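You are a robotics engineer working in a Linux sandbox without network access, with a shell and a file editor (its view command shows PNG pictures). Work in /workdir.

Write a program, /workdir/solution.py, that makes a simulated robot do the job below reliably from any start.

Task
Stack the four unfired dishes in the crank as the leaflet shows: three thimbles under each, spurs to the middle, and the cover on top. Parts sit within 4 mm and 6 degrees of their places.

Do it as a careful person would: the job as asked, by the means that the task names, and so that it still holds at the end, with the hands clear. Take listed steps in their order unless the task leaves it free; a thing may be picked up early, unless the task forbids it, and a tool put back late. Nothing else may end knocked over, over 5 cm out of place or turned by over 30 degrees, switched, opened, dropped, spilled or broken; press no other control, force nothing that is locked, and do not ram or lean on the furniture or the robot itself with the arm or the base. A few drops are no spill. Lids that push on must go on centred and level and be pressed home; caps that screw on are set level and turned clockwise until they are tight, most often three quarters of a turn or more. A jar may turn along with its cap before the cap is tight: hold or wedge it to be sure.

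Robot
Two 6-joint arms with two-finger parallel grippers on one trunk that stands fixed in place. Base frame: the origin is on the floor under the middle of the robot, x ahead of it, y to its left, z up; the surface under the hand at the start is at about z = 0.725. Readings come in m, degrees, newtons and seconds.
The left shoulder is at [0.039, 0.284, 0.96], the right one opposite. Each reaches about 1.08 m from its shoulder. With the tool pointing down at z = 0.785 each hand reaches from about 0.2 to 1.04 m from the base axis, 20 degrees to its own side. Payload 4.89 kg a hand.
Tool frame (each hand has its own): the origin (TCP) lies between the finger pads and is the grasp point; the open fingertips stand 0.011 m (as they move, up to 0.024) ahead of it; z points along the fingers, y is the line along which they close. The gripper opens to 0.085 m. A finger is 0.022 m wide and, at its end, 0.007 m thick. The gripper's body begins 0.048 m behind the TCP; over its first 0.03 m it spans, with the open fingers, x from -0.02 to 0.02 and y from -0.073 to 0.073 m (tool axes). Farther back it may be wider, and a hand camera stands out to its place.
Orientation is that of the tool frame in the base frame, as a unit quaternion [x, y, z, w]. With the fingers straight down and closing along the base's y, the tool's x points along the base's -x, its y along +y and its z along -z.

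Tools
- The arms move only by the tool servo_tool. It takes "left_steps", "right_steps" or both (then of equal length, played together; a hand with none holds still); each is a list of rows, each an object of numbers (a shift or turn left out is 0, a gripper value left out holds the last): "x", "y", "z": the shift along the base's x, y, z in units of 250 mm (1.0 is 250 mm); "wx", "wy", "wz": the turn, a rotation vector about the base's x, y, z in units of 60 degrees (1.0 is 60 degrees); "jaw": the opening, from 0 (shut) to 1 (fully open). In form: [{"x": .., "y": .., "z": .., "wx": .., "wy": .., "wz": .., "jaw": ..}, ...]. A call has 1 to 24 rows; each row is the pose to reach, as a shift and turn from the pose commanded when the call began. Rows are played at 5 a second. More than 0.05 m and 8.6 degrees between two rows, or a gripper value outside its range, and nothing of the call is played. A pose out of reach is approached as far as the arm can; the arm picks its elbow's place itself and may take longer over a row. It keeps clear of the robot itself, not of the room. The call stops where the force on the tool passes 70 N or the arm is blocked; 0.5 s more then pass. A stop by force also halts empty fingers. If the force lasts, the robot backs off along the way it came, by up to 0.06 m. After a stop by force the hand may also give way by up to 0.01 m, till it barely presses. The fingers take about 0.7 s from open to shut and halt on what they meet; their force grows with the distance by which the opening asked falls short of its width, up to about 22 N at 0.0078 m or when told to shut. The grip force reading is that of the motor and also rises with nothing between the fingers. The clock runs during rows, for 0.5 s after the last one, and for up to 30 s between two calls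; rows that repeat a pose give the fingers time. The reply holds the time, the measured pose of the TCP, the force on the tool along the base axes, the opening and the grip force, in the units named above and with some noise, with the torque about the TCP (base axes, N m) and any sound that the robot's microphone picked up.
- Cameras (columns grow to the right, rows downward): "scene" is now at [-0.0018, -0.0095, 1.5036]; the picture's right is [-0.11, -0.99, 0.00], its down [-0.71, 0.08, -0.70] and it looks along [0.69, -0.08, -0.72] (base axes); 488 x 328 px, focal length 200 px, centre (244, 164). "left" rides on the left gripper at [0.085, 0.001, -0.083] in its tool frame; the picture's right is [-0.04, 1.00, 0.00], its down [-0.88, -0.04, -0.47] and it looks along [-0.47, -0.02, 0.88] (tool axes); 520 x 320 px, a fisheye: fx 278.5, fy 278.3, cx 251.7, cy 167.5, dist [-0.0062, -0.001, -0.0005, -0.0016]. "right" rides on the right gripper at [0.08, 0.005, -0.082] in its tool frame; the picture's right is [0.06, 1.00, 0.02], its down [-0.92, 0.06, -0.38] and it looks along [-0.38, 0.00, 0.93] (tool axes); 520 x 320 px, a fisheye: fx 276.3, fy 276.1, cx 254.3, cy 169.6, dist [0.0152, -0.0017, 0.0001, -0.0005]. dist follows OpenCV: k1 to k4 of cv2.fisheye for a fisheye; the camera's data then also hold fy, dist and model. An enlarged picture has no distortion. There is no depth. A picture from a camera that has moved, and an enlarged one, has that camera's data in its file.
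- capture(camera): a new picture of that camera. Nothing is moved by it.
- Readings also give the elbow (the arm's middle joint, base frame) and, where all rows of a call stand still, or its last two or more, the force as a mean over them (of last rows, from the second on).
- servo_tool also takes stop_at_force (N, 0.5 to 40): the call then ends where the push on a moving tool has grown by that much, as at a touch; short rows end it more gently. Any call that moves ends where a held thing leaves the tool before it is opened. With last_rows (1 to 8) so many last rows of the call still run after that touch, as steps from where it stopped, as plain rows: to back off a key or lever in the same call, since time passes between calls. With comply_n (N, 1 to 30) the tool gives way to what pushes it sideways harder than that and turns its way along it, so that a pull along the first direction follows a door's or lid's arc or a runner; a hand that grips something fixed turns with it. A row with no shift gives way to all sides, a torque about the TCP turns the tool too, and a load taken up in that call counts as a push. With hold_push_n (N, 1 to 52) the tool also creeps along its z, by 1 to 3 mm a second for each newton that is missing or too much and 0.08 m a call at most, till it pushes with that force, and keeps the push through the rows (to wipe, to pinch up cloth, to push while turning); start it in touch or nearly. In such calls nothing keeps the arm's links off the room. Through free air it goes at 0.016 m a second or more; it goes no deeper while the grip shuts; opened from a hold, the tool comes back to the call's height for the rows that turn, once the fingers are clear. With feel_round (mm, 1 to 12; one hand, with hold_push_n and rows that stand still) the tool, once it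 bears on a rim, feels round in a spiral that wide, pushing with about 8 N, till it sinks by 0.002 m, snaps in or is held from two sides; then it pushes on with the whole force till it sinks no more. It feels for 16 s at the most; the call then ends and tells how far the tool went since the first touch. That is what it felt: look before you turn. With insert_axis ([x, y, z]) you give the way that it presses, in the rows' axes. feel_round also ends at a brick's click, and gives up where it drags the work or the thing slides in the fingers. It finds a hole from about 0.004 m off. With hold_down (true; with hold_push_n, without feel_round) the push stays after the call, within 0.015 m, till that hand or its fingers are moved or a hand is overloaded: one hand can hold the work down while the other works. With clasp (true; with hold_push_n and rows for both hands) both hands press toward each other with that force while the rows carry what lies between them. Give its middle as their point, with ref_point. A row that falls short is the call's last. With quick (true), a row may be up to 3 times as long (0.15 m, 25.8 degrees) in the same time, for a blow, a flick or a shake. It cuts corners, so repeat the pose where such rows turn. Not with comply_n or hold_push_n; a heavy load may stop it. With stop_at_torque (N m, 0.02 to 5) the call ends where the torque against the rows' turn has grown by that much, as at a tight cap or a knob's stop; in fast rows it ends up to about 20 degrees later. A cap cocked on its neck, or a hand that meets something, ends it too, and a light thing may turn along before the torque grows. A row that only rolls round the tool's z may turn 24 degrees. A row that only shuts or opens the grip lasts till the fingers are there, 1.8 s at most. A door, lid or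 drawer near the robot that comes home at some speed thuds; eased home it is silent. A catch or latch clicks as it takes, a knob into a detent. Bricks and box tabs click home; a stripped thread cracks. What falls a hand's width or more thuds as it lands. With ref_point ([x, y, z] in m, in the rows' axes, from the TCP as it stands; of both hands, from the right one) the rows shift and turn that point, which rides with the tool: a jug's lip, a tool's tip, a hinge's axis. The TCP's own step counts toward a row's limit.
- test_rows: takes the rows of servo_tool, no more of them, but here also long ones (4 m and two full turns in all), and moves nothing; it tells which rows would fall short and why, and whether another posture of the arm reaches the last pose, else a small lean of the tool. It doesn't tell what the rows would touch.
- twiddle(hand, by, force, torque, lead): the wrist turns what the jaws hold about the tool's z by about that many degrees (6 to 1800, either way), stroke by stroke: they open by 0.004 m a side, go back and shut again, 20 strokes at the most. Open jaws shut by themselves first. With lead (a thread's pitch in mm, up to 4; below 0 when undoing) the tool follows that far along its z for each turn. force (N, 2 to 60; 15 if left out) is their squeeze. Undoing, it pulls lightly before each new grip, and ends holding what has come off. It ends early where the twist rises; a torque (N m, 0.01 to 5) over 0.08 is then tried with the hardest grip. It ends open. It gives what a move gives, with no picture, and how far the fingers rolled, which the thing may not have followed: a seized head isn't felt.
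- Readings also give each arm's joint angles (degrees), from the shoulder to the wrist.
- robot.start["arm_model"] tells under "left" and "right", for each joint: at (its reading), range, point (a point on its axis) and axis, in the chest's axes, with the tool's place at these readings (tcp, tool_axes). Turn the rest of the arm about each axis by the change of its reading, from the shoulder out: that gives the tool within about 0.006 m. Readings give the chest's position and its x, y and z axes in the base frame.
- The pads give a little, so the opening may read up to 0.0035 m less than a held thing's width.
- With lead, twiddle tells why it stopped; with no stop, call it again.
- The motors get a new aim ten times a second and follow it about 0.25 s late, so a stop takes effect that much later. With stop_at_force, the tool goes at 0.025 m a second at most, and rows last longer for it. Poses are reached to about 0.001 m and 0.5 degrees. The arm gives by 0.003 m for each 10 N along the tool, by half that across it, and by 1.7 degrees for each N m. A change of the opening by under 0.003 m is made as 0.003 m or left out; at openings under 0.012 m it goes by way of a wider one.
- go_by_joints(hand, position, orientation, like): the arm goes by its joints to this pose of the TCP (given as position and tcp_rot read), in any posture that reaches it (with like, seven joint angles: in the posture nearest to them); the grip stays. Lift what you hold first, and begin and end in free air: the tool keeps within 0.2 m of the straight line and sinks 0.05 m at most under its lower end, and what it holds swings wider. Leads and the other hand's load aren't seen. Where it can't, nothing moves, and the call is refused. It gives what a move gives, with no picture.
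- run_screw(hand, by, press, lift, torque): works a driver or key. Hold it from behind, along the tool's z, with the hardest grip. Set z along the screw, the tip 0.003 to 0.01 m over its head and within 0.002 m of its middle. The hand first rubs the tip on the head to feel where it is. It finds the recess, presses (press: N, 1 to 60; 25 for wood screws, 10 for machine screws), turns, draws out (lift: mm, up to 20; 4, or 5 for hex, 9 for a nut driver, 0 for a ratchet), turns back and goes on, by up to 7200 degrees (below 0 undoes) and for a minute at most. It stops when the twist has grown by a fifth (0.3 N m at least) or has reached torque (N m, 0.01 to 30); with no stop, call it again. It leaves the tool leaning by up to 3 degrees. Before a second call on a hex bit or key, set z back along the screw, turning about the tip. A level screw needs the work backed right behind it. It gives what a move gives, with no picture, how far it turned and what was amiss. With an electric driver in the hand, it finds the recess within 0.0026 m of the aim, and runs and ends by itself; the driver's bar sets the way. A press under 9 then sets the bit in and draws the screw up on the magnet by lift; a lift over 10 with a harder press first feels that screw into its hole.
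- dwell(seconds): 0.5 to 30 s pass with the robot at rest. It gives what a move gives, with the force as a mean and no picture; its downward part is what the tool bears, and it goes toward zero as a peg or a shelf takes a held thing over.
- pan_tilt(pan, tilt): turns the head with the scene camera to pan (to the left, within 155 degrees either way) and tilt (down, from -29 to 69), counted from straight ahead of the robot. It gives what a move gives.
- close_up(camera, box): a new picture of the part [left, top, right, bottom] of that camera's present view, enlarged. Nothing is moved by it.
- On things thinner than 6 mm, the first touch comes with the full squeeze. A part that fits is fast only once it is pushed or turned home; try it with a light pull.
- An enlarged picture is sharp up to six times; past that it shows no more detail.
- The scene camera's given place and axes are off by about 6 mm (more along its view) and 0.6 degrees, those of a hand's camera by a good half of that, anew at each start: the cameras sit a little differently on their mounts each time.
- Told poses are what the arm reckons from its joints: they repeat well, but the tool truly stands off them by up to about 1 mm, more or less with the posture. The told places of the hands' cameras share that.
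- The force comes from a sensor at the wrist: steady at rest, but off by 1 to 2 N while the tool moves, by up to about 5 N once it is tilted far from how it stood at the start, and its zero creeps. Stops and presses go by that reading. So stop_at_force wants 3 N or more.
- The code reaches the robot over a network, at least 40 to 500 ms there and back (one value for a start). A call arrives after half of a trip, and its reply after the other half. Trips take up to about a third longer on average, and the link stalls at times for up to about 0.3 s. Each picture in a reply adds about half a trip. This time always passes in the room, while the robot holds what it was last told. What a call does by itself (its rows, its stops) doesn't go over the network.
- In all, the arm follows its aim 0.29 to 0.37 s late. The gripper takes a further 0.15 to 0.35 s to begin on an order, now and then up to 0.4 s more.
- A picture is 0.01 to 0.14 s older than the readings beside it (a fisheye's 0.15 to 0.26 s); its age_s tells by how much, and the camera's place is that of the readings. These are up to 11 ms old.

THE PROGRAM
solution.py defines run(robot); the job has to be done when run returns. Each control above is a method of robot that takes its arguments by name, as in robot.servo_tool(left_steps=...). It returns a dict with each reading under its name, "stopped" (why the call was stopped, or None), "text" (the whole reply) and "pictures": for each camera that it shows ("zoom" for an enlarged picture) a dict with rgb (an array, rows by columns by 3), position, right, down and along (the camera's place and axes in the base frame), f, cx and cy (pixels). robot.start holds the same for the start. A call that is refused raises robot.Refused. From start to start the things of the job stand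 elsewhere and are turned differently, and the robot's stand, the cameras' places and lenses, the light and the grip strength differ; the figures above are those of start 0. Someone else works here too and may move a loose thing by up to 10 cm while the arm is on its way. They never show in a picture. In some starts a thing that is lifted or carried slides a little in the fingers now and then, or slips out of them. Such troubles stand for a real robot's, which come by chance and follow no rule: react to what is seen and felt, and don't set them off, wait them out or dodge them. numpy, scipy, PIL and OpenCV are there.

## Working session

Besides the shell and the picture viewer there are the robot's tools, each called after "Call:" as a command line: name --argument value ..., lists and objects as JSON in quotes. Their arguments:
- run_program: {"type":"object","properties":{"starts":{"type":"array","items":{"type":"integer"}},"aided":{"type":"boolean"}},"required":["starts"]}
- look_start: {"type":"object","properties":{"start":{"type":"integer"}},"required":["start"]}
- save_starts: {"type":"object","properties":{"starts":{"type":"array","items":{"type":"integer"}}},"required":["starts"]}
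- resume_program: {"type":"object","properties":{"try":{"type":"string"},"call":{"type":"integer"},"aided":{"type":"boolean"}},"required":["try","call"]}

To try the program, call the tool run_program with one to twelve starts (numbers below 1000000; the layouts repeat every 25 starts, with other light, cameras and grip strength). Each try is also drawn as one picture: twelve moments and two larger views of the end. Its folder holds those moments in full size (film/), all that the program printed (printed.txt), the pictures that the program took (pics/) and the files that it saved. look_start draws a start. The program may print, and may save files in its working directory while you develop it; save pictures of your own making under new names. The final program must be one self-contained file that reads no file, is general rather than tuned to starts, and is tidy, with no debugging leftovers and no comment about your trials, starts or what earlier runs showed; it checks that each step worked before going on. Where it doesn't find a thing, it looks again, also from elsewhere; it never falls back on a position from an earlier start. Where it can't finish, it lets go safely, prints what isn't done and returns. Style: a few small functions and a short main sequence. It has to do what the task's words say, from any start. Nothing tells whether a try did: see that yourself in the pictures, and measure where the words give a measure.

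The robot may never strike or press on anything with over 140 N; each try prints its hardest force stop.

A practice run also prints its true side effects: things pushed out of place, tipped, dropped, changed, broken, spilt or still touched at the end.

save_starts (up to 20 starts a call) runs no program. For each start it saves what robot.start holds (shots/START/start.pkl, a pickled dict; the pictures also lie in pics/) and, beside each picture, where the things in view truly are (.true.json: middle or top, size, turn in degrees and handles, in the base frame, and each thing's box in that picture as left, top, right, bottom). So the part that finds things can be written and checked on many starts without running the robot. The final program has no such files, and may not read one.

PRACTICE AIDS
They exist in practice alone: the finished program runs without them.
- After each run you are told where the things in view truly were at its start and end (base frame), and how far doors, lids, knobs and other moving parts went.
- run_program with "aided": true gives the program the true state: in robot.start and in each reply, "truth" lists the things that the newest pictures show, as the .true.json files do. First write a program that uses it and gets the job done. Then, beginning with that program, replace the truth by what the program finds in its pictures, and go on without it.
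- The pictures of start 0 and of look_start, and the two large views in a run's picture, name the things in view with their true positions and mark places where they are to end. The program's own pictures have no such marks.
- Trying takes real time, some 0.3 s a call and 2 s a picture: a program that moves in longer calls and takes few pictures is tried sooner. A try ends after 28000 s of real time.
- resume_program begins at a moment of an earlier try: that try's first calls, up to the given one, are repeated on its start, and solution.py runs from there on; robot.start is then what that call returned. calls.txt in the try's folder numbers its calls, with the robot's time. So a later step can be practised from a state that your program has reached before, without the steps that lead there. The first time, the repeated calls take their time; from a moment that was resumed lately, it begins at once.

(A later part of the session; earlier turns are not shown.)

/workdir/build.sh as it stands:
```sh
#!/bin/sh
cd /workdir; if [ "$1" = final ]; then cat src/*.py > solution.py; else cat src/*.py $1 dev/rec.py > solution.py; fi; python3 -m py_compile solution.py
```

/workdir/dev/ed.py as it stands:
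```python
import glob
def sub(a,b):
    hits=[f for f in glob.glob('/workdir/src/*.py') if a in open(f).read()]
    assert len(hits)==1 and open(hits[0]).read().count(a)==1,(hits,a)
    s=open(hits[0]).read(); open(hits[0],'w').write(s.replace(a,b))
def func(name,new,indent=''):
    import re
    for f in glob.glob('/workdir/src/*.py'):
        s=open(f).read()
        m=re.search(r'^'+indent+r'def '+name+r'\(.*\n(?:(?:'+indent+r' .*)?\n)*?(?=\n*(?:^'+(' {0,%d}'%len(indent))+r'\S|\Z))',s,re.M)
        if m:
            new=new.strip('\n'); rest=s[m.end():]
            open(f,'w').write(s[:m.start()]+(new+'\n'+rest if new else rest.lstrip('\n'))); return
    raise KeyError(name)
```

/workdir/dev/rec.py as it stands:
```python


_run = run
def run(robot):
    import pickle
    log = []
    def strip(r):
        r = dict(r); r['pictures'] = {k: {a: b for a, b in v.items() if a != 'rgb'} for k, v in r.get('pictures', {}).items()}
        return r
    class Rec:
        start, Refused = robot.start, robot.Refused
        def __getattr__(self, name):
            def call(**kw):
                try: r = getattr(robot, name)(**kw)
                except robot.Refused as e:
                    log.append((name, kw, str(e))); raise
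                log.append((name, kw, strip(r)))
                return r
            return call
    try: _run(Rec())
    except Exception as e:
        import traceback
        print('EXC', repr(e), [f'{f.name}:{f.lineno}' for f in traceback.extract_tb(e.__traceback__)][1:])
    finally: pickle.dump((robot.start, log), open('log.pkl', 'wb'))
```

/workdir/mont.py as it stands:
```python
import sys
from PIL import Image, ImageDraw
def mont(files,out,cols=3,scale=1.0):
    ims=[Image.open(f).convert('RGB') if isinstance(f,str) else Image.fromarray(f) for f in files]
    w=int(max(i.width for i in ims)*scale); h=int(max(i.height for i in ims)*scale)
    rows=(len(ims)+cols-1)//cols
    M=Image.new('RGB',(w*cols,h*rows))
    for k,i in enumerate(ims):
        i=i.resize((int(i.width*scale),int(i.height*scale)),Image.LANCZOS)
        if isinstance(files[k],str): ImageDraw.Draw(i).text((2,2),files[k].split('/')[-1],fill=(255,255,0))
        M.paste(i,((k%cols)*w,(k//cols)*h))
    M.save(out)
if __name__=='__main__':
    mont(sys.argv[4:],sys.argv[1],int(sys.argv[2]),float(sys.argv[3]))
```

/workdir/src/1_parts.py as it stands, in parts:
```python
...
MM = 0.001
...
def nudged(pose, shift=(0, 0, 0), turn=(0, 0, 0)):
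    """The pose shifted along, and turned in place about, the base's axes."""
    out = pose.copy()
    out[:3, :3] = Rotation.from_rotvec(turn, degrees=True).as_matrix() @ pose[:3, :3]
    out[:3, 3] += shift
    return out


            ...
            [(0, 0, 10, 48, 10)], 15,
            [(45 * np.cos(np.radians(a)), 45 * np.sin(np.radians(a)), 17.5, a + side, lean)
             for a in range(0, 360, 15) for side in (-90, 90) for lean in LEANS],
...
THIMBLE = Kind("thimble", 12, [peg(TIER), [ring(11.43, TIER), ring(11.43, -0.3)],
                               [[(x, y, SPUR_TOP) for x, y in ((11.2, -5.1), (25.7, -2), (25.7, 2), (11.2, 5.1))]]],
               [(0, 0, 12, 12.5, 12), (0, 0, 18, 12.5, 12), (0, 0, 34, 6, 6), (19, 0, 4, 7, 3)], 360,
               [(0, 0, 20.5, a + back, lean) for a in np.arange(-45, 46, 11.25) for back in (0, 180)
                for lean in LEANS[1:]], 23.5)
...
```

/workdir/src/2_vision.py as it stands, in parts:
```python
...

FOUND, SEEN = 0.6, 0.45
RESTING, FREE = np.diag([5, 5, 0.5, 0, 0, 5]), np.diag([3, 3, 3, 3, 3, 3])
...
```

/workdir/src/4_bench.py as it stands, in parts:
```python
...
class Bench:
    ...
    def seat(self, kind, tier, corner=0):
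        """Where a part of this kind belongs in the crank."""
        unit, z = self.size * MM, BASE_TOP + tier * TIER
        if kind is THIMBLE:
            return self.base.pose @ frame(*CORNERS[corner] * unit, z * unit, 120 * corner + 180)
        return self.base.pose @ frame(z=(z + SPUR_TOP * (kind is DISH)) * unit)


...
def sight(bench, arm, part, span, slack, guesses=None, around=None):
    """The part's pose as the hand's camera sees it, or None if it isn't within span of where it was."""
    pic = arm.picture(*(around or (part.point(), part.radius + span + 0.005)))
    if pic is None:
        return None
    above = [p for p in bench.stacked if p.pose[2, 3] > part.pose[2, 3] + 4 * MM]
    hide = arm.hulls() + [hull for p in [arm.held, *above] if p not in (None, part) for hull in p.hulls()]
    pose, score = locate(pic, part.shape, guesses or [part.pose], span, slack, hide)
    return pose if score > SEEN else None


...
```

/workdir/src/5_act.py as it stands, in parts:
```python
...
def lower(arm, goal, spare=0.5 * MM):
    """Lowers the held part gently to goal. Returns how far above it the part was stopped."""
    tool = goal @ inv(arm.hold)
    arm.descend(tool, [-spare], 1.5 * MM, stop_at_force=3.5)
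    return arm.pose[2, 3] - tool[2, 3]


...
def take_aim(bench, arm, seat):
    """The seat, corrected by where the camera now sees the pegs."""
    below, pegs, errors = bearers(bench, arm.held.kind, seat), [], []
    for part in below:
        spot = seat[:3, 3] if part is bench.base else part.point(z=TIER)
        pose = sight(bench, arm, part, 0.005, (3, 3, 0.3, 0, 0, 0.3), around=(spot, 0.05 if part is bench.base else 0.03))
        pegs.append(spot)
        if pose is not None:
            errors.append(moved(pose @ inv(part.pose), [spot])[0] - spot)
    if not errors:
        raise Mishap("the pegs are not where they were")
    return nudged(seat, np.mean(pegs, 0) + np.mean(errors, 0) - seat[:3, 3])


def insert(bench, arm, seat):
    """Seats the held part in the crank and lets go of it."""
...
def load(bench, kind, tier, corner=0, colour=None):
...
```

```bash
cd /workdir; python3 dev/replay.py 012_start0 | tail -70
```

```text
calib True [ 4.  -0.   1.7]
calib True [-4.1  2.2  1. ]
#15 survey True b0.66 d0.80 c0.78 d0.77 d0.77 d0.75 t0.78 t0.78 t0.78 t0.77 t0.76 t0.75 t0.72 t0.69 t0.67 t0.67 t0.67 t0.65
#20 read_leaflet s=0.94 [1011.7 -124.   735.5] 0.9 d [-35.2 -84.6   8.8] [ 1.  -0.4  2.7]
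order [[-15.0, 3.0, 12.0], [42.0, -12.0, -30.0], [5.0, 4.0, -9.0], [24.0, 13.0, -37.0]]
#24 measure_base base r s=0.86 [870.3 -42.8 719.3] -8.2 d [ 3.4 -3.4 -5.3] [ 0.   0.  -0.3]
#26 measure_base base r s=0.87 [869.8 -43.1 721.2] -8.2 d [ 3.  -3.7 -3.4] [ 0.   0.  -0.3]
size 0.9870 height 0.7242
#32 look_at thimble l s=0.85 [872.1 129.8 724.6] -119.9 d [ 1.3 -0.2  0.1] [0.  0.  0.2]
== #32 n=0 thimble left cost 6.7 final True rel 180.0 lean 25 head 60.1->-8.2 goal [929.2 -51.9 736.9] 171.8
#34 pick thimble l s=0.69 [872.2 129.6 724.4] -119.8 d [ 0.1 -0.2 -0.2] [0.  0.  0.1]
#39 check_hold thimble l s=0.68 [885.8 -45.5 762.8] 172.8 d [ 1.3  0.2 -0.1] [ 0.5 -1.1  0.5]Traceback (most recent call last):
  File "/workdir/dev/replay.py", line 82, in <module>
    try: M.run(R)
         ~~~~~^^^
  File "solution.py", line 903, in run
    load(bench, THIMBLE, tier, corner)
    ~~~~^^^^^^^^^^^^^^^^^^^^^^^^^^^^^^
  File "solution.py", line 886, in load
    if try_load(bench, far or parts, bench.seat(kind, tier, corner)):
       ~~~~~~~~^^^^^^^^^^^^^^^^^^^^^^^^^^^^^^^^^^^^^^^^^^^^^^^^^^^^^
  File "solution.py", line 875, in try_load
    insert(bench, exact.arm, exact.goal)
    ~~~~~~^^^^^^^^^^^^^^^^^^^^^^^^^^^^^^
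  File "solution.py", line 833, in insert
    goal = take_aim(bench, arm, seat)
  File "solution.py", line 815, in take_aim
    pose = sight(bench, arm, part, 0.005, (3, 3, 0.3, 0, 0, 0.3), around=(spot, 0.05 if part is bench.base else 0.03))
  File "solution.py", line 621, in sight
    pose, score = locate(pic, part.shape, guesses or [part.pose], span, slack, hide)
                  ~~~~~~^^^^^^^^^^^^^^^^^^^^^^^^^^^^^^^^^^^^^^^^^^^^^^^^^^^^^^^^^^^^
  File "/workdir/dev/replay.py", line 44, in locate
    p,s=loc(pic,shape,guesses,span,slack,hide); f=sys._getframe(1); guess=f.f_locals["part"].pose if "part" in f.f_locals else guesses[len(guesses)//2]; who=f.f_code.co_name
        ~~~^^^^^^^^^^^^^^^^^^^^^^^^^^^^^^^^^^^
  File "solution.py", line 283, in locate
    fits = [fit(pic, shape, pose, slack, hide) for pose, _ in match(pic, shape, guesses, span, hide)]
            ~~~^^^^^^^^^^^^^^^^^^^^^^^^^^^^^^^
  File "solution.py", line 257, in fit
    pose, total, slack = guess, np.zeros(6), slack * [MM, MM, MM, 1, 1, 1]
                                             ~~~~~~^~~~~~~~~~~~~~~~~~~~~~~
TypeError: can't multiply sequence by non-int of type 'list'
```

```bash
cd /workdir && cat > /tmp/e.py <<'EOF'
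import sys; sys.path.insert(0,'dev')
from ed import *
sub('''        pose = sight(bench, arm, part, 0.005, (3, 3, 0.3, 0, 0, 0.3), around=(spot, 0.05 if part is bench.base else 0.03))
''','''        around = spot, 0.05 if part is bench.base else 0.03
        pose = sight(bench, arm, part, 0.005, np.diag([3, 3, 0.3, 0, 0, 0.3]), around=around)
''')
EOF
python3 /tmp/e.py && ./build.sh
```

```text
(no output)
```

Call:
run_program --starts '[0]' --aided true

```text
start 0: the program ran to its end; ended at 258 s after 108 calls; force stops 0; side effects: crank dish is still touched; picture: runs/013_start0/film.png
truly, at the start (base frame, m): crank base middle [0.885, -0.045, 0.736], turned -98.0 degrees; kiln thimble middle [0.743, 0.292, 0.745], turned 29.0 degrees; kiln thimble middle [0.647, -0.206, 0.745], turned 61.0 degrees; kiln thimble middle [0.659, 0.307, 0.745], turned 138.0 degrees; unfired dish middle [0.856, -0.267, 0.735], turned 152.0 degrees; kiln thimble middle [0.741, -0.379, 0.745], turned -63.0 degrees; kiln thimble middle [0.682, 0.214, 0.745], turned 69.0 degrees; kiln thimble middle [0.746, -0.323, 0.745], turned -176.0 degrees; unfired dish middle [0.775, 0.13, 0.735], turned -131.0 degrees; kiln thimble middle [0.65, 0.134, 0.745], turned 22.0 degrees; kiln thimble middle [0.704, -0.43, 0.745], turned 176.0 degrees; kiln thimble middle [0.629, 0.071, 0.745], turned 67.0 degrees; unfired dish middle [0.985, 0.31, 0.735], turned 25.0 degrees; kiln thimble middle [0.65, -0.333, 0.745], turned -163.0 degrees; kiln thimble middle [0.869, 0.125, 0.745], turned -120.0 degrees; kiln thimble middle [0.768, -0.236, 0.745], turned 126.0 degrees
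truly, at the end (base frame, m): crank base middle [0.885, -0.045, 0.736], turned -98.0 degrees; kiln thimble middle [0.743, 0.292, 0.745], turned 29.0 degrees; kiln thimble middle [0.647, -0.206, 0.745], turned 61.0 degrees; kiln thimble middle [0.659, 0.307, 0.745], turned 138.0 degrees; unfired dish middle [0.857, -0.267, 0.735], turned 152.0 degrees; kiln thimble middle [0.849, 0.006, 0.758], turned -67.0 degrees; kiln thimble middle [0.682, 0.214, 0.745], turned 69.0 degrees; kiln thimble middle [0.746, -0.323, 0.745], turned -176.0 degrees; unfired dish middle [0.775, 0.13, 0.735], turned -131.0 degrees; kiln thimble middle [0.65, 0.134, 0.745], turned 22.0 degrees; kiln thimble middle [0.704, -0.43, 0.745], turned 176.0 degrees; kiln thimble middle [0.837, -0.086, 0.758], turned 54.0 degrees; unfired dish middle [0.985, 0.31, 0.735], turned 25.0 degrees; kiln thimble middle [0.65, -0.333, 0.745], turned -163.0 degrees; kiln thimble middle [0.923, -0.05, 0.758], turned 171.0 degrees; kiln thimble middle [0.768, -0.236, 0.745], turned 126.0 degrees
EXC Mishap('something is in the way of the fingers at the dish') ['run:905', 'load:887', 'try_load:872', 'pick:758']
```

```bash
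cd /workdir; python3 dev/replay.py 013_start0 | tail -70
```

```text
calib True [ 4.  -0.   1.7]
calib True [-4.1  2.2  1. ]
#15 survey True b0.66 d0.80 c0.78 d0.77 d0.77 d0.75 t0.78 t0.78 t0.78 t0.77 t0.76 t0.75 t0.72 t0.69 t0.67 t0.67 t0.67 t0.65
#20 read_leaflet s=0.94 [1011.6 -124.   735.5] 0.9 d [-35.2 -84.6   8.8] [ 1.  -0.4  2.7]
order [[-15.0, 3.0, 12.0], [42.0, -12.0, -30.0], [5.0, 4.0, -9.0], [24.0, 13.0, -37.0]]
#24 measure_base base r s=0.87 [870.  -42.7 719. ] -8.2 d [ 3.2 -3.2 -5.6] [ 0.   0.  -0.3]
#26 measure_base base r s=0.87 [870.  -43.4 721. ] -8.2 d [ 3.1 -3.9 -3.6] [ 0.   0.  -0.3]
size 0.9864 height 0.7241
#32 look_at thimble l s=0.81 [871.9 129.7 724.6] -119.9 d [ 0.9 -0.   0.2] [0.  0.  0.2]
== #32 n=0 thimble left cost 6.7 final True rel 180.0 lean 25 head 60.1->-8.2 goal [929.3 -52.2 736.8] 171.8
#34 pick thimble l s=0.71 [872.  129.7 724.3] -119.8 d [ 0.2 -0.1 -0.3] [0.  0.  0.1]
#39 check_hold thimble l s=0.70 [885.6 -46.2 762. ] 172.5 d [ 0.6  0.  -0.1] [ 0.2 -1.2  0.5]
#40 take_aim base l s=0.96 [869.2 -43.4 724.1] -7.9 d [-0.4  0.2  0.1] [0.  0.  0.4]
#44 check_hold thimble l s=0.67 [928.4 -52.  749.8] 171.3 d [ 0.3 -0.7  0.4] [-0.4 -0.  -0.4]
  lower 1.0 F [-1.2, 0.4, 2.5] w 0.0235
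#49 inspect thimble l s=0.67 [928.4 -52.4 737.4] 169.3 d [-0.8 -0.1  1. ] [-0.5  0.2 -1.9]
#54 look_at thimble r s=0.82 [ 738.3 -373.6  724.2] -63.2 d [ 1.4  0.8 -0.1] [ 0.   0.  -0.8]
== #54 n=1 thimble right cost 4.8 final True rel 135.0 lean 25 head 71.8->66.8 goal [847.3  12.4 736.8] -68.2
#56 pick thimble r s=0.77 [ 738.  -373.4  724. ] -63.1 d [-0.4  0.2 -0.3] [0.  0.  0.1]
#61 check_hold thimble r s=0.73 [830.7 -28.1 762.6] -69.0 d [0.5 0.3 0.4] [ 0.9 -1.  -0.9]
#62 take_aim base r s=0.93 [869.2 -43.7 724.2] -8.3 d [-0.4 -0.1  0.1] [ 0.  0. -0.]
#66 check_hold thimble r s=0.74 [847.5  12.4 749.9] -68.8 d [ 0.4 -0.  -0.1] [ 0.2 -0.1 -0.5]
  lower 0.5 F [-0.1, -1.1, 2.2] w 0.0235
#71 inspect thimble r s=0.68 [846.1  12.3 736. ] -65.3 d [-1.  -0.2 -0.7] [-0.9  1.4  3.6]
#73 look_at thimble r s=0.82 [626.6  65.  724.5] 66.7 d [ 1.2 -0.   0.1] [ 0.   0.  -1.7]
== #73 n=2 thimble right cost 4.6 final True rel 45.0 lean 25 head 111.7->96.8 goal [832.3 -90.9 736.8] 51.8
#75 pick thimble r s=0.73 [626.9  65.2 724.3] 67.0 d [ 0.3  0.2 -0.2] [0.  0.  0.4]
#80 check_hold thimble r s=0.71 [ 837.5 -135.   762.7] 50.8 d [0.2 0.8 0. ] [ 1.1  0.6 -0.8]
#81 take_aim base r s=0.92 [870.1 -43.6 724.3] -8.2 d [ 0.4 -0.1  0.2] [0.  0.  0.1]
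#85 check_hold thimble r s=0.74 [831.3 -91.  749.5] 51.1 d [-0.5 -0.1 -0.2] [ 0.   0.6 -0.8]
  #86 t=210.1 r [834.4 -97.2 777.6] F [0.0, -0.1, 0.1] w 0.0235 stopped in row 7 (right hand): TOUCH
  lower 6.5 F [0.0, -0.1, 0.1] w 0.0235
#88 check_hold thimble r s=0.74 [ 838.3 -136.3  763.4] 52.1 d [ 0.2 -0.2  0.2] [-0.2  0.1  0.1]
#89 take_aim base r s=0.91 [870.1 -43.7 724.3] -8.2 d [ 0.5 -0.1  0.2] [0.  0.  0.1]
#93 check_hold thimble r s=0.72 [832.5 -90.8 749.5] 51.5 d [-0.3  0.4  0. ] [ 0.3 -0.1 -0.1]
  #94 t=225.7 r [833.3 -97.4 771.6] F [0.5, -0.4, 0.7] w 0.0235 stopped in row 11 (right hand): TOUCH
  lower 0.7 F [0.5, -0.4, 0.7] w 0.0235
#98 inspect thimble r s=0.63 [832.1 -90.3 737.5] 51.3 d [-0.5  0.3 -0.2] [ 0.8  1.  -0.2]
#99 inspect thimble r s=0.64 [928.7 -52.7 737.2] 169.2 d [ 0.4 -0.4 -0.2] [-0.   0.  -0.2]
#100 inspect thimble r s=0.66 [846.   12.  736.3] -65.6 d [-0.1 -0.3  0.2] [ 0.  -0.  -0.3]
#101 inspect thimble r s=0.62 [832.1 -90.4 737.7] 51.3 d [ 0.  -0.1  0.1] [-0. -0.  0.]
#105 look_at dish r s=0.98 [ 856.2 -267.1  724.3] -0.5 d [0.4 0.8 0.1] [0.  0.  0.6]
== #105 n=3 dish right cost 4.3 final True rel -30.0 lean 25 head -30.5->-23.2 goal [869.6 -43.6 743.7] 6.8
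#107 pick dish r s=0.96 [ 856.1 -266.8  723.9] -1.2 d [-0.   0.2 -0.5] [ 0.   0.  -0.8]
  #108 t=258.2 r [ 873.7 -225.8  755.9] F [-0.5, -0.5, 0.3] w 0.0225 stopped in row 11 (right hand): TOUCH
!! #108 MISHAP something is in the way of the fingers at the dish
END something is in the way of the fingers at the dish
```

```bash
cd /workdir && python3 mont.py v/m.png 4 0.75 v/ov/{39,49,61,71,85,98,105,107}.png
```

```text
(no output)
```

View /workdir/v/m.png

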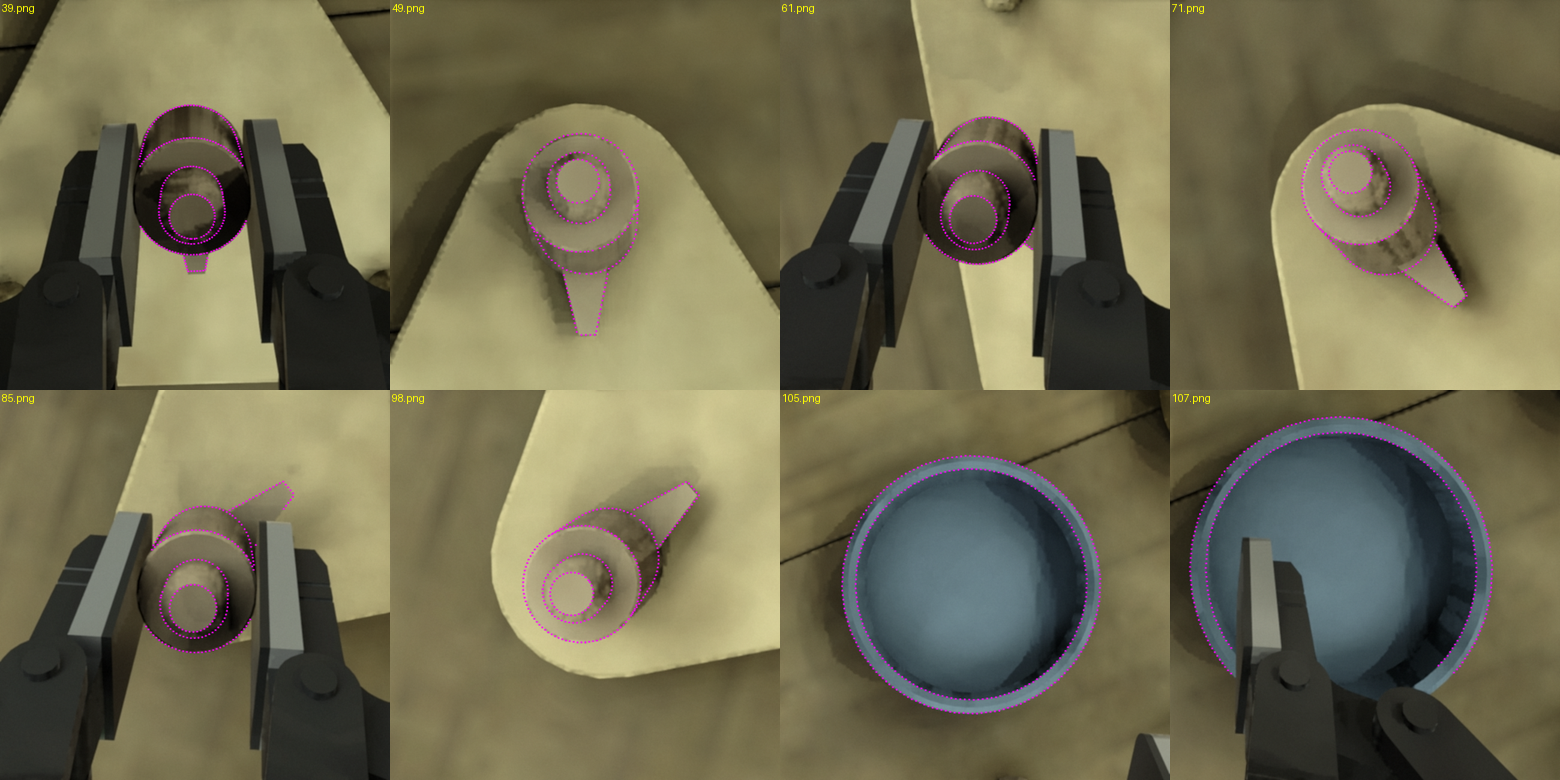

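```bash
cd /workdir && cat > /tmp/e.py <<'EOF'
import sys; sys.path.insert(0,'dev')
from ed import *
sub("np.radians(a)), 17.5, a + side","np.radians(a)), 21, a + side")
sub("1.5 * MM, stop_at_force=3.5)","1.5 * MM, stop_at_force=5)")
EOF
python3 /tmp/e.py && ./build.sh
```

```text
(no output)
```

Call:
run_program --starts '[0]' --aided true

```text
start 0: the program ran to its end; ended at 269 s after 115 calls; force stops 0; side effects: none; picture: runs/014_start0/film.png
truly, at the start (base frame, m): crank base middle [0.885, -0.045, 0.736], turned -98.0 degrees; kiln thimble middle [0.743, 0.292, 0.745], turned 29.0 degrees; kiln thimble middle [0.647, -0.206, 0.745], turned 61.0 degrees; kiln thimble middle [0.659, 0.307, 0.745], turned 138.0 degrees; unfired dish middle [0.856, -0.267, 0.735], turned 152.0 degrees; kiln thimble middle [0.741, -0.379, 0.745], turned -63.0 degrees; kiln thimble middle [0.682, 0.214, 0.745], turned 69.0 degrees; kiln thimble middle [0.746, -0.323, 0.745], turned -176.0 degrees; unfired dish middle [0.775, 0.13, 0.735], turned -131.0 degrees; kiln thimble middle [0.65, 0.134, 0.745], turned 22.0 degrees; kiln thimble middle [0.704, -0.43, 0.745], turned 176.0 degrees; kiln thimble middle [0.629, 0.071, 0.745], turned 67.0 degrees; unfired dish middle [0.985, 0.31, 0.735], turned 25.0 degrees; kiln thimble middle [0.65, -0.333, 0.745], turned -163.0 degrees; kiln thimble middle [0.869, 0.125, 0.745], turned -120.0 degrees; kiln thimble middle [0.768, -0.236, 0.745], turned 126.0 degrees
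truly, at the end (base frame, m): crank base middle [0.884, -0.045, 0.736], turned -98.0 degrees; kiln thimble middle [0.743, 0.292, 0.745], turned 29.0 degrees; kiln thimble middle [0.647, -0.206, 0.745], turned 61.0 degrees; kiln thimble middle [0.659, 0.307, 0.745], turned 138.0 degrees; unfired dish middle [0.87, -0.048, 0.755], turned 173.0 degrees; kiln thimble middle [0.849, 0.007, 0.758], turned -67.0 degrees; kiln thimble middle [0.682, 0.214, 0.745], turned 69.0 degrees; kiln thimble middle [0.746, -0.323, 0.745], turned -176.0 degrees; unfired dish middle [0.775, 0.13, 0.735], turned -131.0 degrees; kiln thimble middle [0.65, 0.134, 0.745], turned 22.0 degrees; kiln thimble middle [0.704, -0.43, 0.745], turned 176.0 degrees; kiln thimble middle [0.836, -0.086, 0.758], turned 53.0 degrees; unfired dish middle [0.985, 0.31, 0.735], turned 25.0 degrees; kiln thimble middle [0.65, -0.333, 0.745], turned -163.0 degrees; kiln thimble middle [0.923, -0.051, 0.758], turned 174.0 degrees; kiln thimble middle [0.768, -0.236, 0.745], turned 126.0 degrees
EXC Mishap('the dish is not in its seat') ['run:905', 'load:887', 'try_load:877', 'inspect:849']
```

```bash
cd /workdir; python3 dev/replay.py 014_start0 > /tmp/o.txt; grep -n "==" /tmp/o.txt | cut -c1-150; tail -30 /tmp/o.txt
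```

```text
10:== #32 n=0 thimble left cost 6.7 final True rel 180.0 lean 25 head 60.1->-8.2 goal [929.3 -52.  736.6] 171.8
18:== #54 n=1 thimble right cost 4.8 final True rel 135.0 lean 25 head 71.8->66.8 goal [847.1  12.7 736.6] -68.2
26:== #73 n=2 thimble right cost 4.6 final True rel 45.0 lean 25 head 111.9->96.8 goal [832.1 -90.8 736.6] 51.8
37:== #95 n=3 dish right cost 4.1 final True rel 15.0 lean 25 head 14.2->36.8 goal [869.5 -43.4 743.5] 21.8
== #54 n=1 thimble right cost 4.8 final True rel 135.0 lean 25 head 71.8->66.8 goal [847.1  12.7 736.6] -68.2
#56 pick thimble r s=0.76 [ 737.9 -373.5  723.7] -63.0 d [-0.5 -0.1 -0.4] [0.  0.  0.1]
#61 check_hold thimble r s=0.75 [829.2 -27.7 762.8] -69.2 d [-0.3  1.   0.5] [ 1.3 -0.7 -0.7]
#62 take_aim base r s=0.93 [868.7 -43.6 723.8] -8.4 d [-0.8 -0.2 -0. ] [ 0.   0.  -0.1]
#66 check_hold thimble r s=0.73 [845.9  12.7 749.7] -68.3 d [-0.2  0.1 -0.1] [ 0.5  0.5 -0.2]
  lower 0.9 F [0.1, -0.7, 2.0] w 0.0235
#71 inspect thimble r s=0.64 [846.3  12.6 735.4] -65.2 d [-0.8 -0.1 -0. ] [-1.4  0.4  3.2]
#73 look_at thimble r s=0.85 [626.9  65.  724.2] 66.9 d [ 1.6 -0.3  0. ] [ 0.  0. -1.]
== #73 n=2 thimble right cost 4.6 final True rel 45.0 lean 25 head 111.9->96.8 goal [832.1 -90.8 736.6] 51.8
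#75 pick thimble r s=0.73 [626.8  65.3 723.7] 67.0 d [-0.1  0.3 -0.5] [0.  0.  0.1]
#80 check_hold thimble r s=0.72 [ 837.6 -135.7  763.1] 50.7 d [-0.4  0.4  0.5] [ 0.7  0.7 -0.9]
#81 take_aim base r s=0.91 [869.8 -43.4 724. ] -8.3 d [ 0.3 -0.1  0.2] [ 0.   0.  -0.1]
#85 check_hold thimble r s=0.73 [832.  -90.4 749.6] 50.9 d [-0.6 -0.  -0. ] [ 0.3  0.5 -0.8]
  lower 0.5 F [0.9, -0.4, 3.3] w 0.0235
#90 inspect thimble r s=0.61 [831.4 -90.4 737. ] 50.2 d [-0.3  0.5  0.5] [ 1.2  0.5 -0.6]
#91 inspect thimble r s=0.70 [928.6 -51.9 736.8] 171.9 d [ 0.6 -0.5 -0.1] [ 0.  -0.  -0.3]
#92 inspect thimble r s=0.64 [846.3  12.4 735.9] -65.2 d [-0.  -0.2  0.5] [ 0. -0.  0.]
#93 inspect thimble r s=0.58 [831.4 -90.4 737. ] 50.4 d [ 0.  -0.   0.1] [-0.  -0.   0.1]
#95 look_at dish r s=0.98 [ 856.3 -267.2  723.7] -0.8 d [ 0.6  0.5 -0.2] [0.  0.  0.2]
== #95 n=3 dish right cost 4.1 final True rel 15.0 lean 25 head 14.2->36.8 goal [869.5 -43.4 743.5] 21.8
#97 pick dish r s=0.96 [ 856.4 -266.7  723.9] -1.0 d [0.1 0.5 0.1] [ 0.   0.  -0.2]
#102 check_hold dish r s=0.93 [835.1 -71.2 792.1] 21.6 d [ 1.6 -0.5  0.8] [ 0.5  0.1 -0.1]
#103 take_aim thimble r s=0.70 [929.1 -51.9 736.7] 172.0 d [ 0.5 -0.  -0.2] [0.  0.  0.1]
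#104 take_aim thimble r s=0.62 [846.8  12.6 736.1] -65.1 d [0.4 0.2 0.2] [-0.   0.   0.1]
#105 take_aim thimble r s=0.00 [826. -85. 737.] 50.4 d [-5.4  5.4  0. ] [0. 0. 0.]
#109 check_hold dish r s=0.94 [869.6 -43.  801.9] 21.6 d [-0.2  0.2  0.2] [0.3 0.2 0. ]
  lower -0.3 F [0.0, -0.9, -2.2] w 0.0067
#115 inspect dish r s=0.42 [867.6 -45.5 767.2] 22.7 d [-2.1 -1.6  1.1] [9.  5.3 0.4]
!! #115 MISHAP the dish is not in its seat
END the dish is not in its seat
```

```bash
cd /workdir && python3 mont.py v/m.png 3 0.9 v/ov/{102,103,104,105,109,115}.png;  python3 dev/replay.py 014_start0 -v | tail -22; python3 -c "
import pickle
s,l=pickle.load(open('runs/014_start0/log.pkl','rb'))
for i in range(97,115): print(i+1,[ (t['centre'],t['tilt'],t['foot_top_z']) for t in l[i][2]['truth'] if 'dish' in t['name']][0])
"
```

```text
#97 pick dish r s=0.96 [ 856.4 -266.7  723.9] -1.0 d [0.1 0.5 0.1] [ 0.   0.  -0.2]
  #98 t=234.4 r [ 861.8 -311.1  759.2] F [-0.4, -0.7, -0.2] w 0.0216 
  #99 t=237.0 r [ 861.8 -311.2  759.3] F [-0.7, -1.2, -0.2] w 0.0067 
  #100 t=239.5 r [ 860.9 -311.   808.1] F [-0.3, -0.8, -2.0] w 0.0067 
  #101 t=243.2 r [ 855.3 -109.7  826.8] F [0.1, -0.8, -1.9] w 0.0067 
#102 check_hold dish r s=0.93 [835.1 -71.2 792.1] 21.6 d [ 1.6 -0.5  0.8] [ 0.5  0.1 -0.1]
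#103 take_aim thimble r s=0.70 [929.1 -51.9 736.7] 172.0 d [ 0.5 -0.  -0.2] [0.  0.  0.1]
#104 take_aim thimble r s=0.62 [846.8  12.6 736.1] -65.1 d [0.4 0.2 0.2] [-0.   0.   0.1]
#105 take_aim thimble r s=0.00 [826. -85. 737.] 50.4 d [-5.4  5.4  0. ] [0. 0. 0.]
  #106 t=248.2 r [890.5 -81.5 850.5] F [-0.2, -1.0, -3.3] w 0.0067 
  #107 t=250.2 r [889.7 -81.4 842.9] F [0.4, -1.3, -1.3] w 0.0067 
  #108 t=252.0 r [890.1 -81.3 836.8] F [0.4, -1.3, -2.2] w 0.0067 
#109 check_hold dish r s=0.94 [869.6 -43.  801.9] 21.6 d [-0.2  0.2  0.2] [0.3 0.2 0. ]
  #110 t=258.4 r [890.  -81.7 805. ] F [0.1, -0.9, -2.1] w 0.0067 
  #111 t=260.4 r [890.5 -81.9 801. ] F [0.0, -0.9, -2.2] w 0.0067 
  lower -0.3 F [0.0, -0.9, -2.2] w 0.0067
  #112 t=262.8 r [890.5 -82.  801. ] F [0.1, -0.8, -0.9] w 0.0221 
  #113 t=265.2 r [890.4 -81.7 851.1] F [0.8, -0.6, -1.8] w 0.0221 
  #114 t=267.9 r [826.8 -65.4 895.2] F [0.6, -1.2, -1.1] w 0.0853 
#115 inspect dish r s=0.42 [867.6 -45.5 767.2] 22.7 d [-2.1 -1.6  1.1] [9.  5.3 0.4]
!! #115 MISHAP the dish is not in its seat
END the dish is not in its seat
98 ([0.856, -0.267, 0.735], 0, [0.725, 0.745])
99 ([0.858, -0.268, 0.735], 0, [0.725, 0.746])
100 ([0.857, -0.267, 0.784], 1, [0.773, 0.795])
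101 ([0.835, -0.071, 0.803], 0, [0.793, 0.813])
102 ([0.835, -0.071, 0.803], 0, [0.793, 0.813])
103 ([0.835, -0.071, 0.803], 0, [0.793, 0.813])
104 ([0.835, -0.071, 0.803], 0, [0.793, 0.813])
105 ([0.835, -0.071, 0.803], 0, [0.793, 0.813])
106 ([0.87, -0.043, 0.826], 0, [0.816, 0.837])
107 ([0.869, -0.043, 0.819], 0, [0.809, 0.829])
108 ([0.87, -0.043, 0.813], 0, [0.803, 0.823])
109 ([0.87, -0.043, 0.813], 0, [0.803, 0.823])
110 ([0.87, -0.043, 0.781], 0, [0.771, 0.791])
111 ([0.87, -0.044, 0.777], 0, [0.767, 0.787])
112 ([0.87, -0.048, 0.755], 0, [0.745, 0.764])
113 ([0.87, -0.048, 0.755], 0, [0.745, 0.764])
114 ([0.87, -0.048, 0.755], 0, [0.745, 0.764])
115 ([0.87, -0.048, 0.755], 0, [0.745, 0.764])
```

View /workdir/v/m.png

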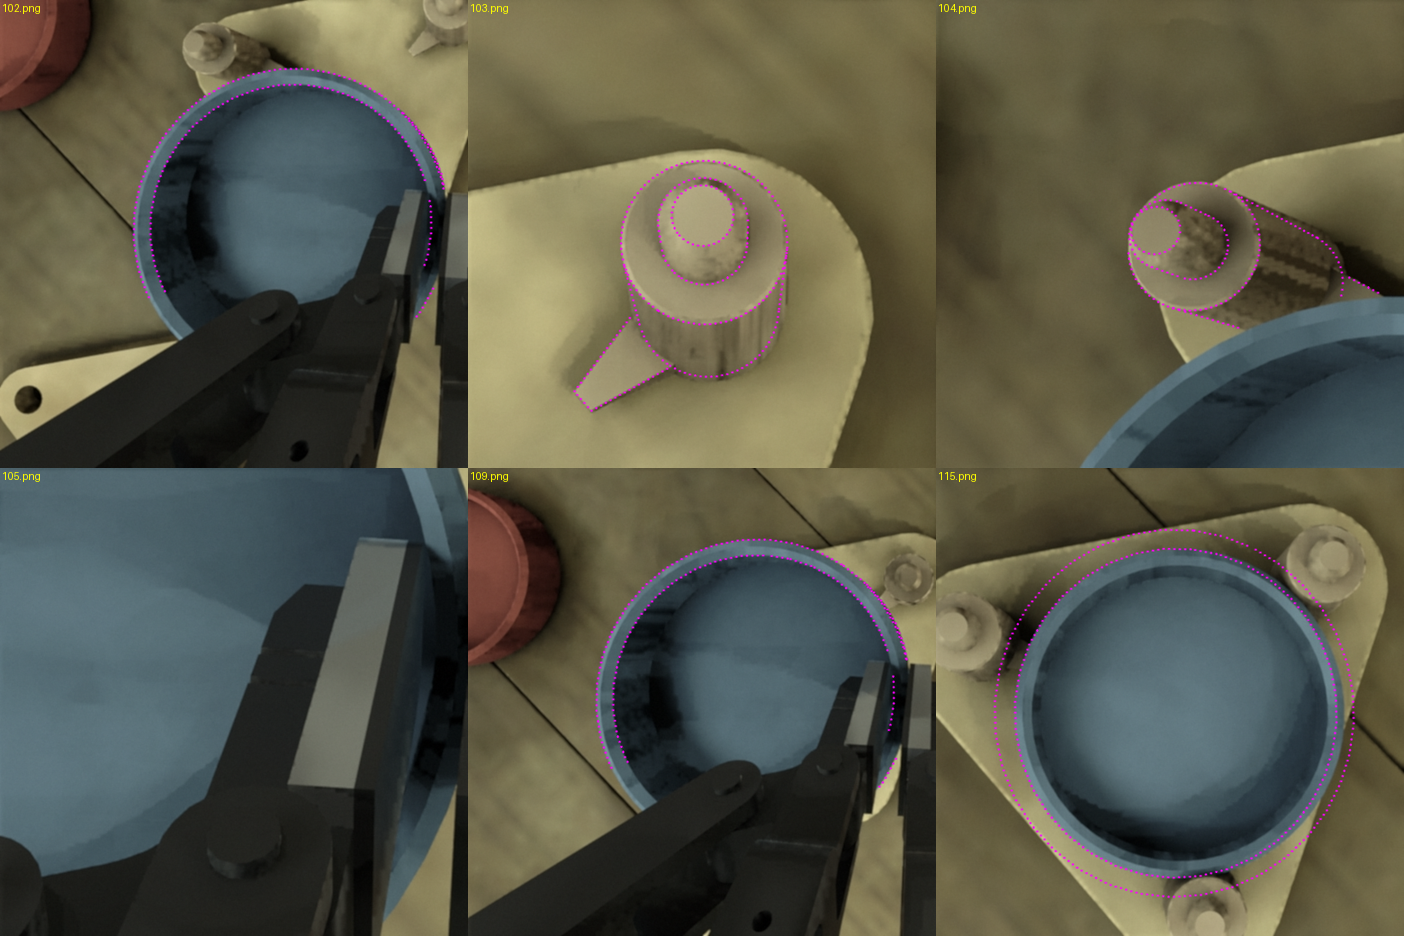

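```bash
cd /workdir && cat > /tmp/e.py <<'EOF'
import sys; sys.path.insert(0,'dev')
from ed import *
sub("    return nudged(seat, np.mean(pegs, 0) + np.mean(errors, 0) - seat[:3, 3])","    return nudged(seat, (np.mean(pegs, 0) + np.mean(errors, 0) - seat[:3, 3]) * [1, 1, 0])")
sub("FOUND, SEEN = 0.6, 0.45","FOUND = 0.6")
sub("return pose if score > SEEN else None","return pose if score > (0.45 if part.kind is THIMBLE else FOUND) else None")
EOF
python3 /tmp/e.py && ./build.sh
```

```text
(no output)
```

Call:
run_program --starts '[0]' --aided true

```text
start 0: the program ran to its end; ended at 416 s after 172 calls; force stops 0; side effects: thimble is still touched; picture: runs/015_start0/film.png
truly, at the start (base frame, m): crank base middle [0.885, -0.045, 0.736], turned -98.0 degrees; kiln thimble middle [0.743, 0.292, 0.745], turned 29.0 degrees; kiln thimble middle [0.647, -0.206, 0.745], turned 61.0 degrees; kiln thimble middle [0.659, 0.307, 0.745], turned 138.0 degrees; unfired dish middle [0.856, -0.267, 0.735], turned 152.0 degrees; kiln thimble middle [0.741, -0.379, 0.745], turned -63.0 degrees; kiln thimble middle [0.682, 0.214, 0.745], turned 69.0 degrees; kiln thimble middle [0.746, -0.323, 0.745], turned -176.0 degrees; unfired dish middle [0.775, 0.13, 0.735], turned -131.0 degrees; kiln thimble middle [0.65, 0.134, 0.745], turned 22.0 degrees; kiln thimble middle [0.704, -0.43, 0.745], turned 176.0 degrees; kiln thimble middle [0.629, 0.071, 0.745], turned 67.0 degrees; unfired dish middle [0.985, 0.31, 0.735], turned 25.0 degrees; kiln thimble middle [0.65, -0.333, 0.745], turned -163.0 degrees; kiln thimble middle [0.869, 0.125, 0.745], turned -120.0 degrees; kiln thimble middle [0.768, -0.236, 0.745], turned 126.0 degrees
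truly, at the end (base frame, m): crank base middle [0.885, -0.045, 0.736], turned -98.0 degrees; kiln thimble middle [0.743, 0.292, 0.745], turned 29.0 degrees; kiln thimble middle [0.647, -0.206, 0.745], turned 61.0 degrees; kiln thimble middle [0.659, 0.307, 0.745], turned 138.0 degrees; unfired dish middle [0.869, -0.043, 0.755], turned 173.0 degrees; kiln thimble middle [0.849, 0.007, 0.758], turned -67.0 degrees; kiln thimble middle [0.792, -0.091, 0.813], turned 52.0 degrees; kiln thimble middle [0.923, -0.05, 0.788], turned 172.0 degrees; unfired dish middle [0.775, 0.13, 0.735], turned -131.0 degrees; kiln thimble middle [0.849, 0.007, 0.788], turned -68.0 degrees; kiln thimble middle [0.704, -0.43, 0.745], turned 176.0 degrees; kiln thimble middle [0.837, -0.086, 0.758], turned 53.0 degrees; unfired dish middle [0.985, 0.31, 0.735], turned 25.0 degrees; kiln thimble middle [0.65, -0.333, 0.745], turned -163.0 degrees; kiln thimble middle [0.923, -0.05, 0.758], turned 172.0 degrees; kiln thimble middle [0.768, -0.236, 0.745], turned 126.0 degrees
EXC Mishap('the pegs are not where they were') ['run:904', 'load:887', 'try_load:876', 'insert:834', 'take_aim:821']
```

```bash
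cd /workdir; python3 dev/replay.py 015_start0 > /tmp/o.txt; grep -E "==|lower|!!" /tmp/o.txt | cut -c1-150; tail -30 /tmp/o.txt
```

```text
== #32 n=0 thimble left cost 6.7 final True rel 180.0 lean 25 head 60.1->-8.2 goal [929.3 -52.3 736.6] 171.8
  lower 0.8 F [-0.4, 0.2, 2.5] w 0.0235
== #54 n=1 thimble right cost 4.8 final True rel 135.0 lean 25 head 71.8->66.8 goal [847.2  12.4 736.6] -68.2
  lower 0.8 F [0.6, -0.8, 2.0] w 0.0235
== #73 n=2 thimble right cost 4.6 final True rel 45.0 lean 25 head 111.7->96.8 goal [832.2 -91.  736.6] 51.8
  lower 0.3 F [1.2, -1.3, 2.5] w 0.0235
== #95 n=3 dish right cost 4.0 final True rel 15.0 lean 25 head 14.4->36.8 goal [869.6 -43.6 743.5] 21.8
  lower 0.3 F [1.2, -0.9, 0.7] w 0.0071
== #120 n=4 thimble right cost 4.9 final True rel -135.0 lean 25 head 48.2->36.8 goal [929.3 -52.3 766.2] 171.8
  lower 0.8 F [-0.3, -1.3, 1.9] w 0.0235
== #139 n=5 thimble right cost 5.0 final True rel 135.0 lean 25 head 156.3->66.8 goal [847.2  12.4 766.2] -68.2
  lower 1.3 F [0.8, -0.3, 3.1] w 0.0235
== #163 n=6 thimble left cost 4.7 final True rel -45.0 lean 25 head 23.7->6.8 goal [832.2 -91.  766.2] 51.8
!! #172 MISHAP the pegs are not where they were
#105 take_aim thimble r s=0.00 [827.8 -86.3 737. ] 54.0 d [-5.4  5.4  0. ] [0. 0. 0.]
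#109 check_hold dish r s=0.92 [870.  -43.1 779.3] 21.6 d [-0.2  0.   0.2] [0.1 0.1 0.1]
  lower 0.3 F [1.2, -0.9, 0.7] w 0.0071
#115 inspect dish r s=0.96 [868.5 -42.8 743.4] 21.9 d [0.1 0.3 1. ] [ 0.5  0.2 -0.3]
#116 inspect thimble r s=0.72 [929.2 -51.7 736.9] 172.3 d [-0.2  0.2  0.2] [ 0.  -0.   0.1]
#117 inspect thimble r s=0.65 [846.1  12.3 736.1] -64.1 d [-0.2  0.1  0.2] [ 0.  -0.   1.1]
#118 inspect thimble r s=0.62 [832.9 -91.5 737. ] 54.7 d [-0.3  0.3 -0.1] [ 0.  -0.   0.7]
#120 look_at thimble r s=0.87 [ 752.2 -323.1  724. ] -176.8 d [-0.6 -1.1 -0.2] [ 0.   0.  -0.3]
== #120 n=4 thimble right cost 4.9 final True rel -135.0 lean 25 head 48.2->36.8 goal [929.3 -52.3 766.2] 171.8
#122 pick thimble r s=0.71 [ 752.1 -322.9  723.7] -176.8 d [-0.1  0.1 -0.3] [ 0.  0. -0.]
#127 check_hold thimble r s=0.71 [893.7 -79.4 791.8] 171.7 d [0.7 0.  0.1] [ 0.7 -1.3  0. ]
#128 take_aim thimble r s=0.72 [929.2 -51.5 737. ] 172.4 d [0.1 0.3 0.1] [0.  0.  0.1]
#132 check_hold thimble r s=0.69 [929.3 -52.  779.7] 171.3 d [-0.2  0.  -0.2] [-0.1  0.1 -0. ]
  lower 0.8 F [-0.3, -1.3, 1.9] w 0.0235
#137 inspect thimble r s=0.65 [928.7 -51.4 766.7] 171.3 d [-0.4 -0.8  1.5] [0.3 0.7 0.1]
#139 look_at thimble r s=0.78 [644.  131.4 724.2] 21.3 d [ 0.1  0.1 -0. ] [ 0.   0.  13.2]
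== #139 n=5 thimble right cost 5.0 final True rel 135.0 lean 25 head 156.3->66.8 goal [847.2  12.4 766.2] -68.2
#141 pick thimble r s=0.73 [643.9 131.4 724. ] 21.5 d [-0.1  0.1 -0.2] [0.  0.  0.2]
#146 check_hold thimble r s=0.74 [829.8 -27.5 791.7] -68.0 d [0.4 0.6 0. ] [ 1.1 -0.9 -0.1]
#147 take_aim thimble r s=0.69 [846.   12.  736.5] -64.1 d [-0.1 -0.3  0.4] [-0.  0.  0.]
#151 check_hold thimble r s=0.67 [845.5  12.6 779.4] -68.3 d [-0.4  0.2  0.2] [0.4 0.7 0. ]
  lower 1.3 F [0.8, -0.3, 3.1] w 0.0235
#156 inspect thimble r s=0.70 [847.1  12.9 767.2] -68.4 d [0.5 0.1 1.6] [-0.2 -0.2 -0.1]
#163 look_at thimble l s=0.81 [680.  208.3 724.5] 68.7 d [1.3 0.4 0.3] [ 0.   0.  -1.7]
== #163 n=6 thimble left cost 4.7 final True rel -45.0 lean 25 head 23.7->6.8 goal [832.2 -91.  766.2] 51.8
#166 pick thimble l s=0.70 [679.7 207.7 724.1] 68.9 d [-0.3 -0.6 -0.4] [0.  0.  0.2]
#171 check_hold thimble l s=0.67 [788.1 -96.5 792.3] 52.0 d [ 0.9 -0.7  0.2] [-0.4 -0.8  0.2]
#172 take_aim thimble l s=0.41 [832.5 -91.9 736.8] 54.7 d [-0.5 -0.4 -0.2] [-0.  -0.  -0.1]
!! #172 MISHAP the pegs are not where they were
END the pegs are not where they were
```

```bash
cd /workdir && python3 mont.py v/m.png 3 0.9 v/ov/{117,147,172}.png
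```

```text
(no output)
```

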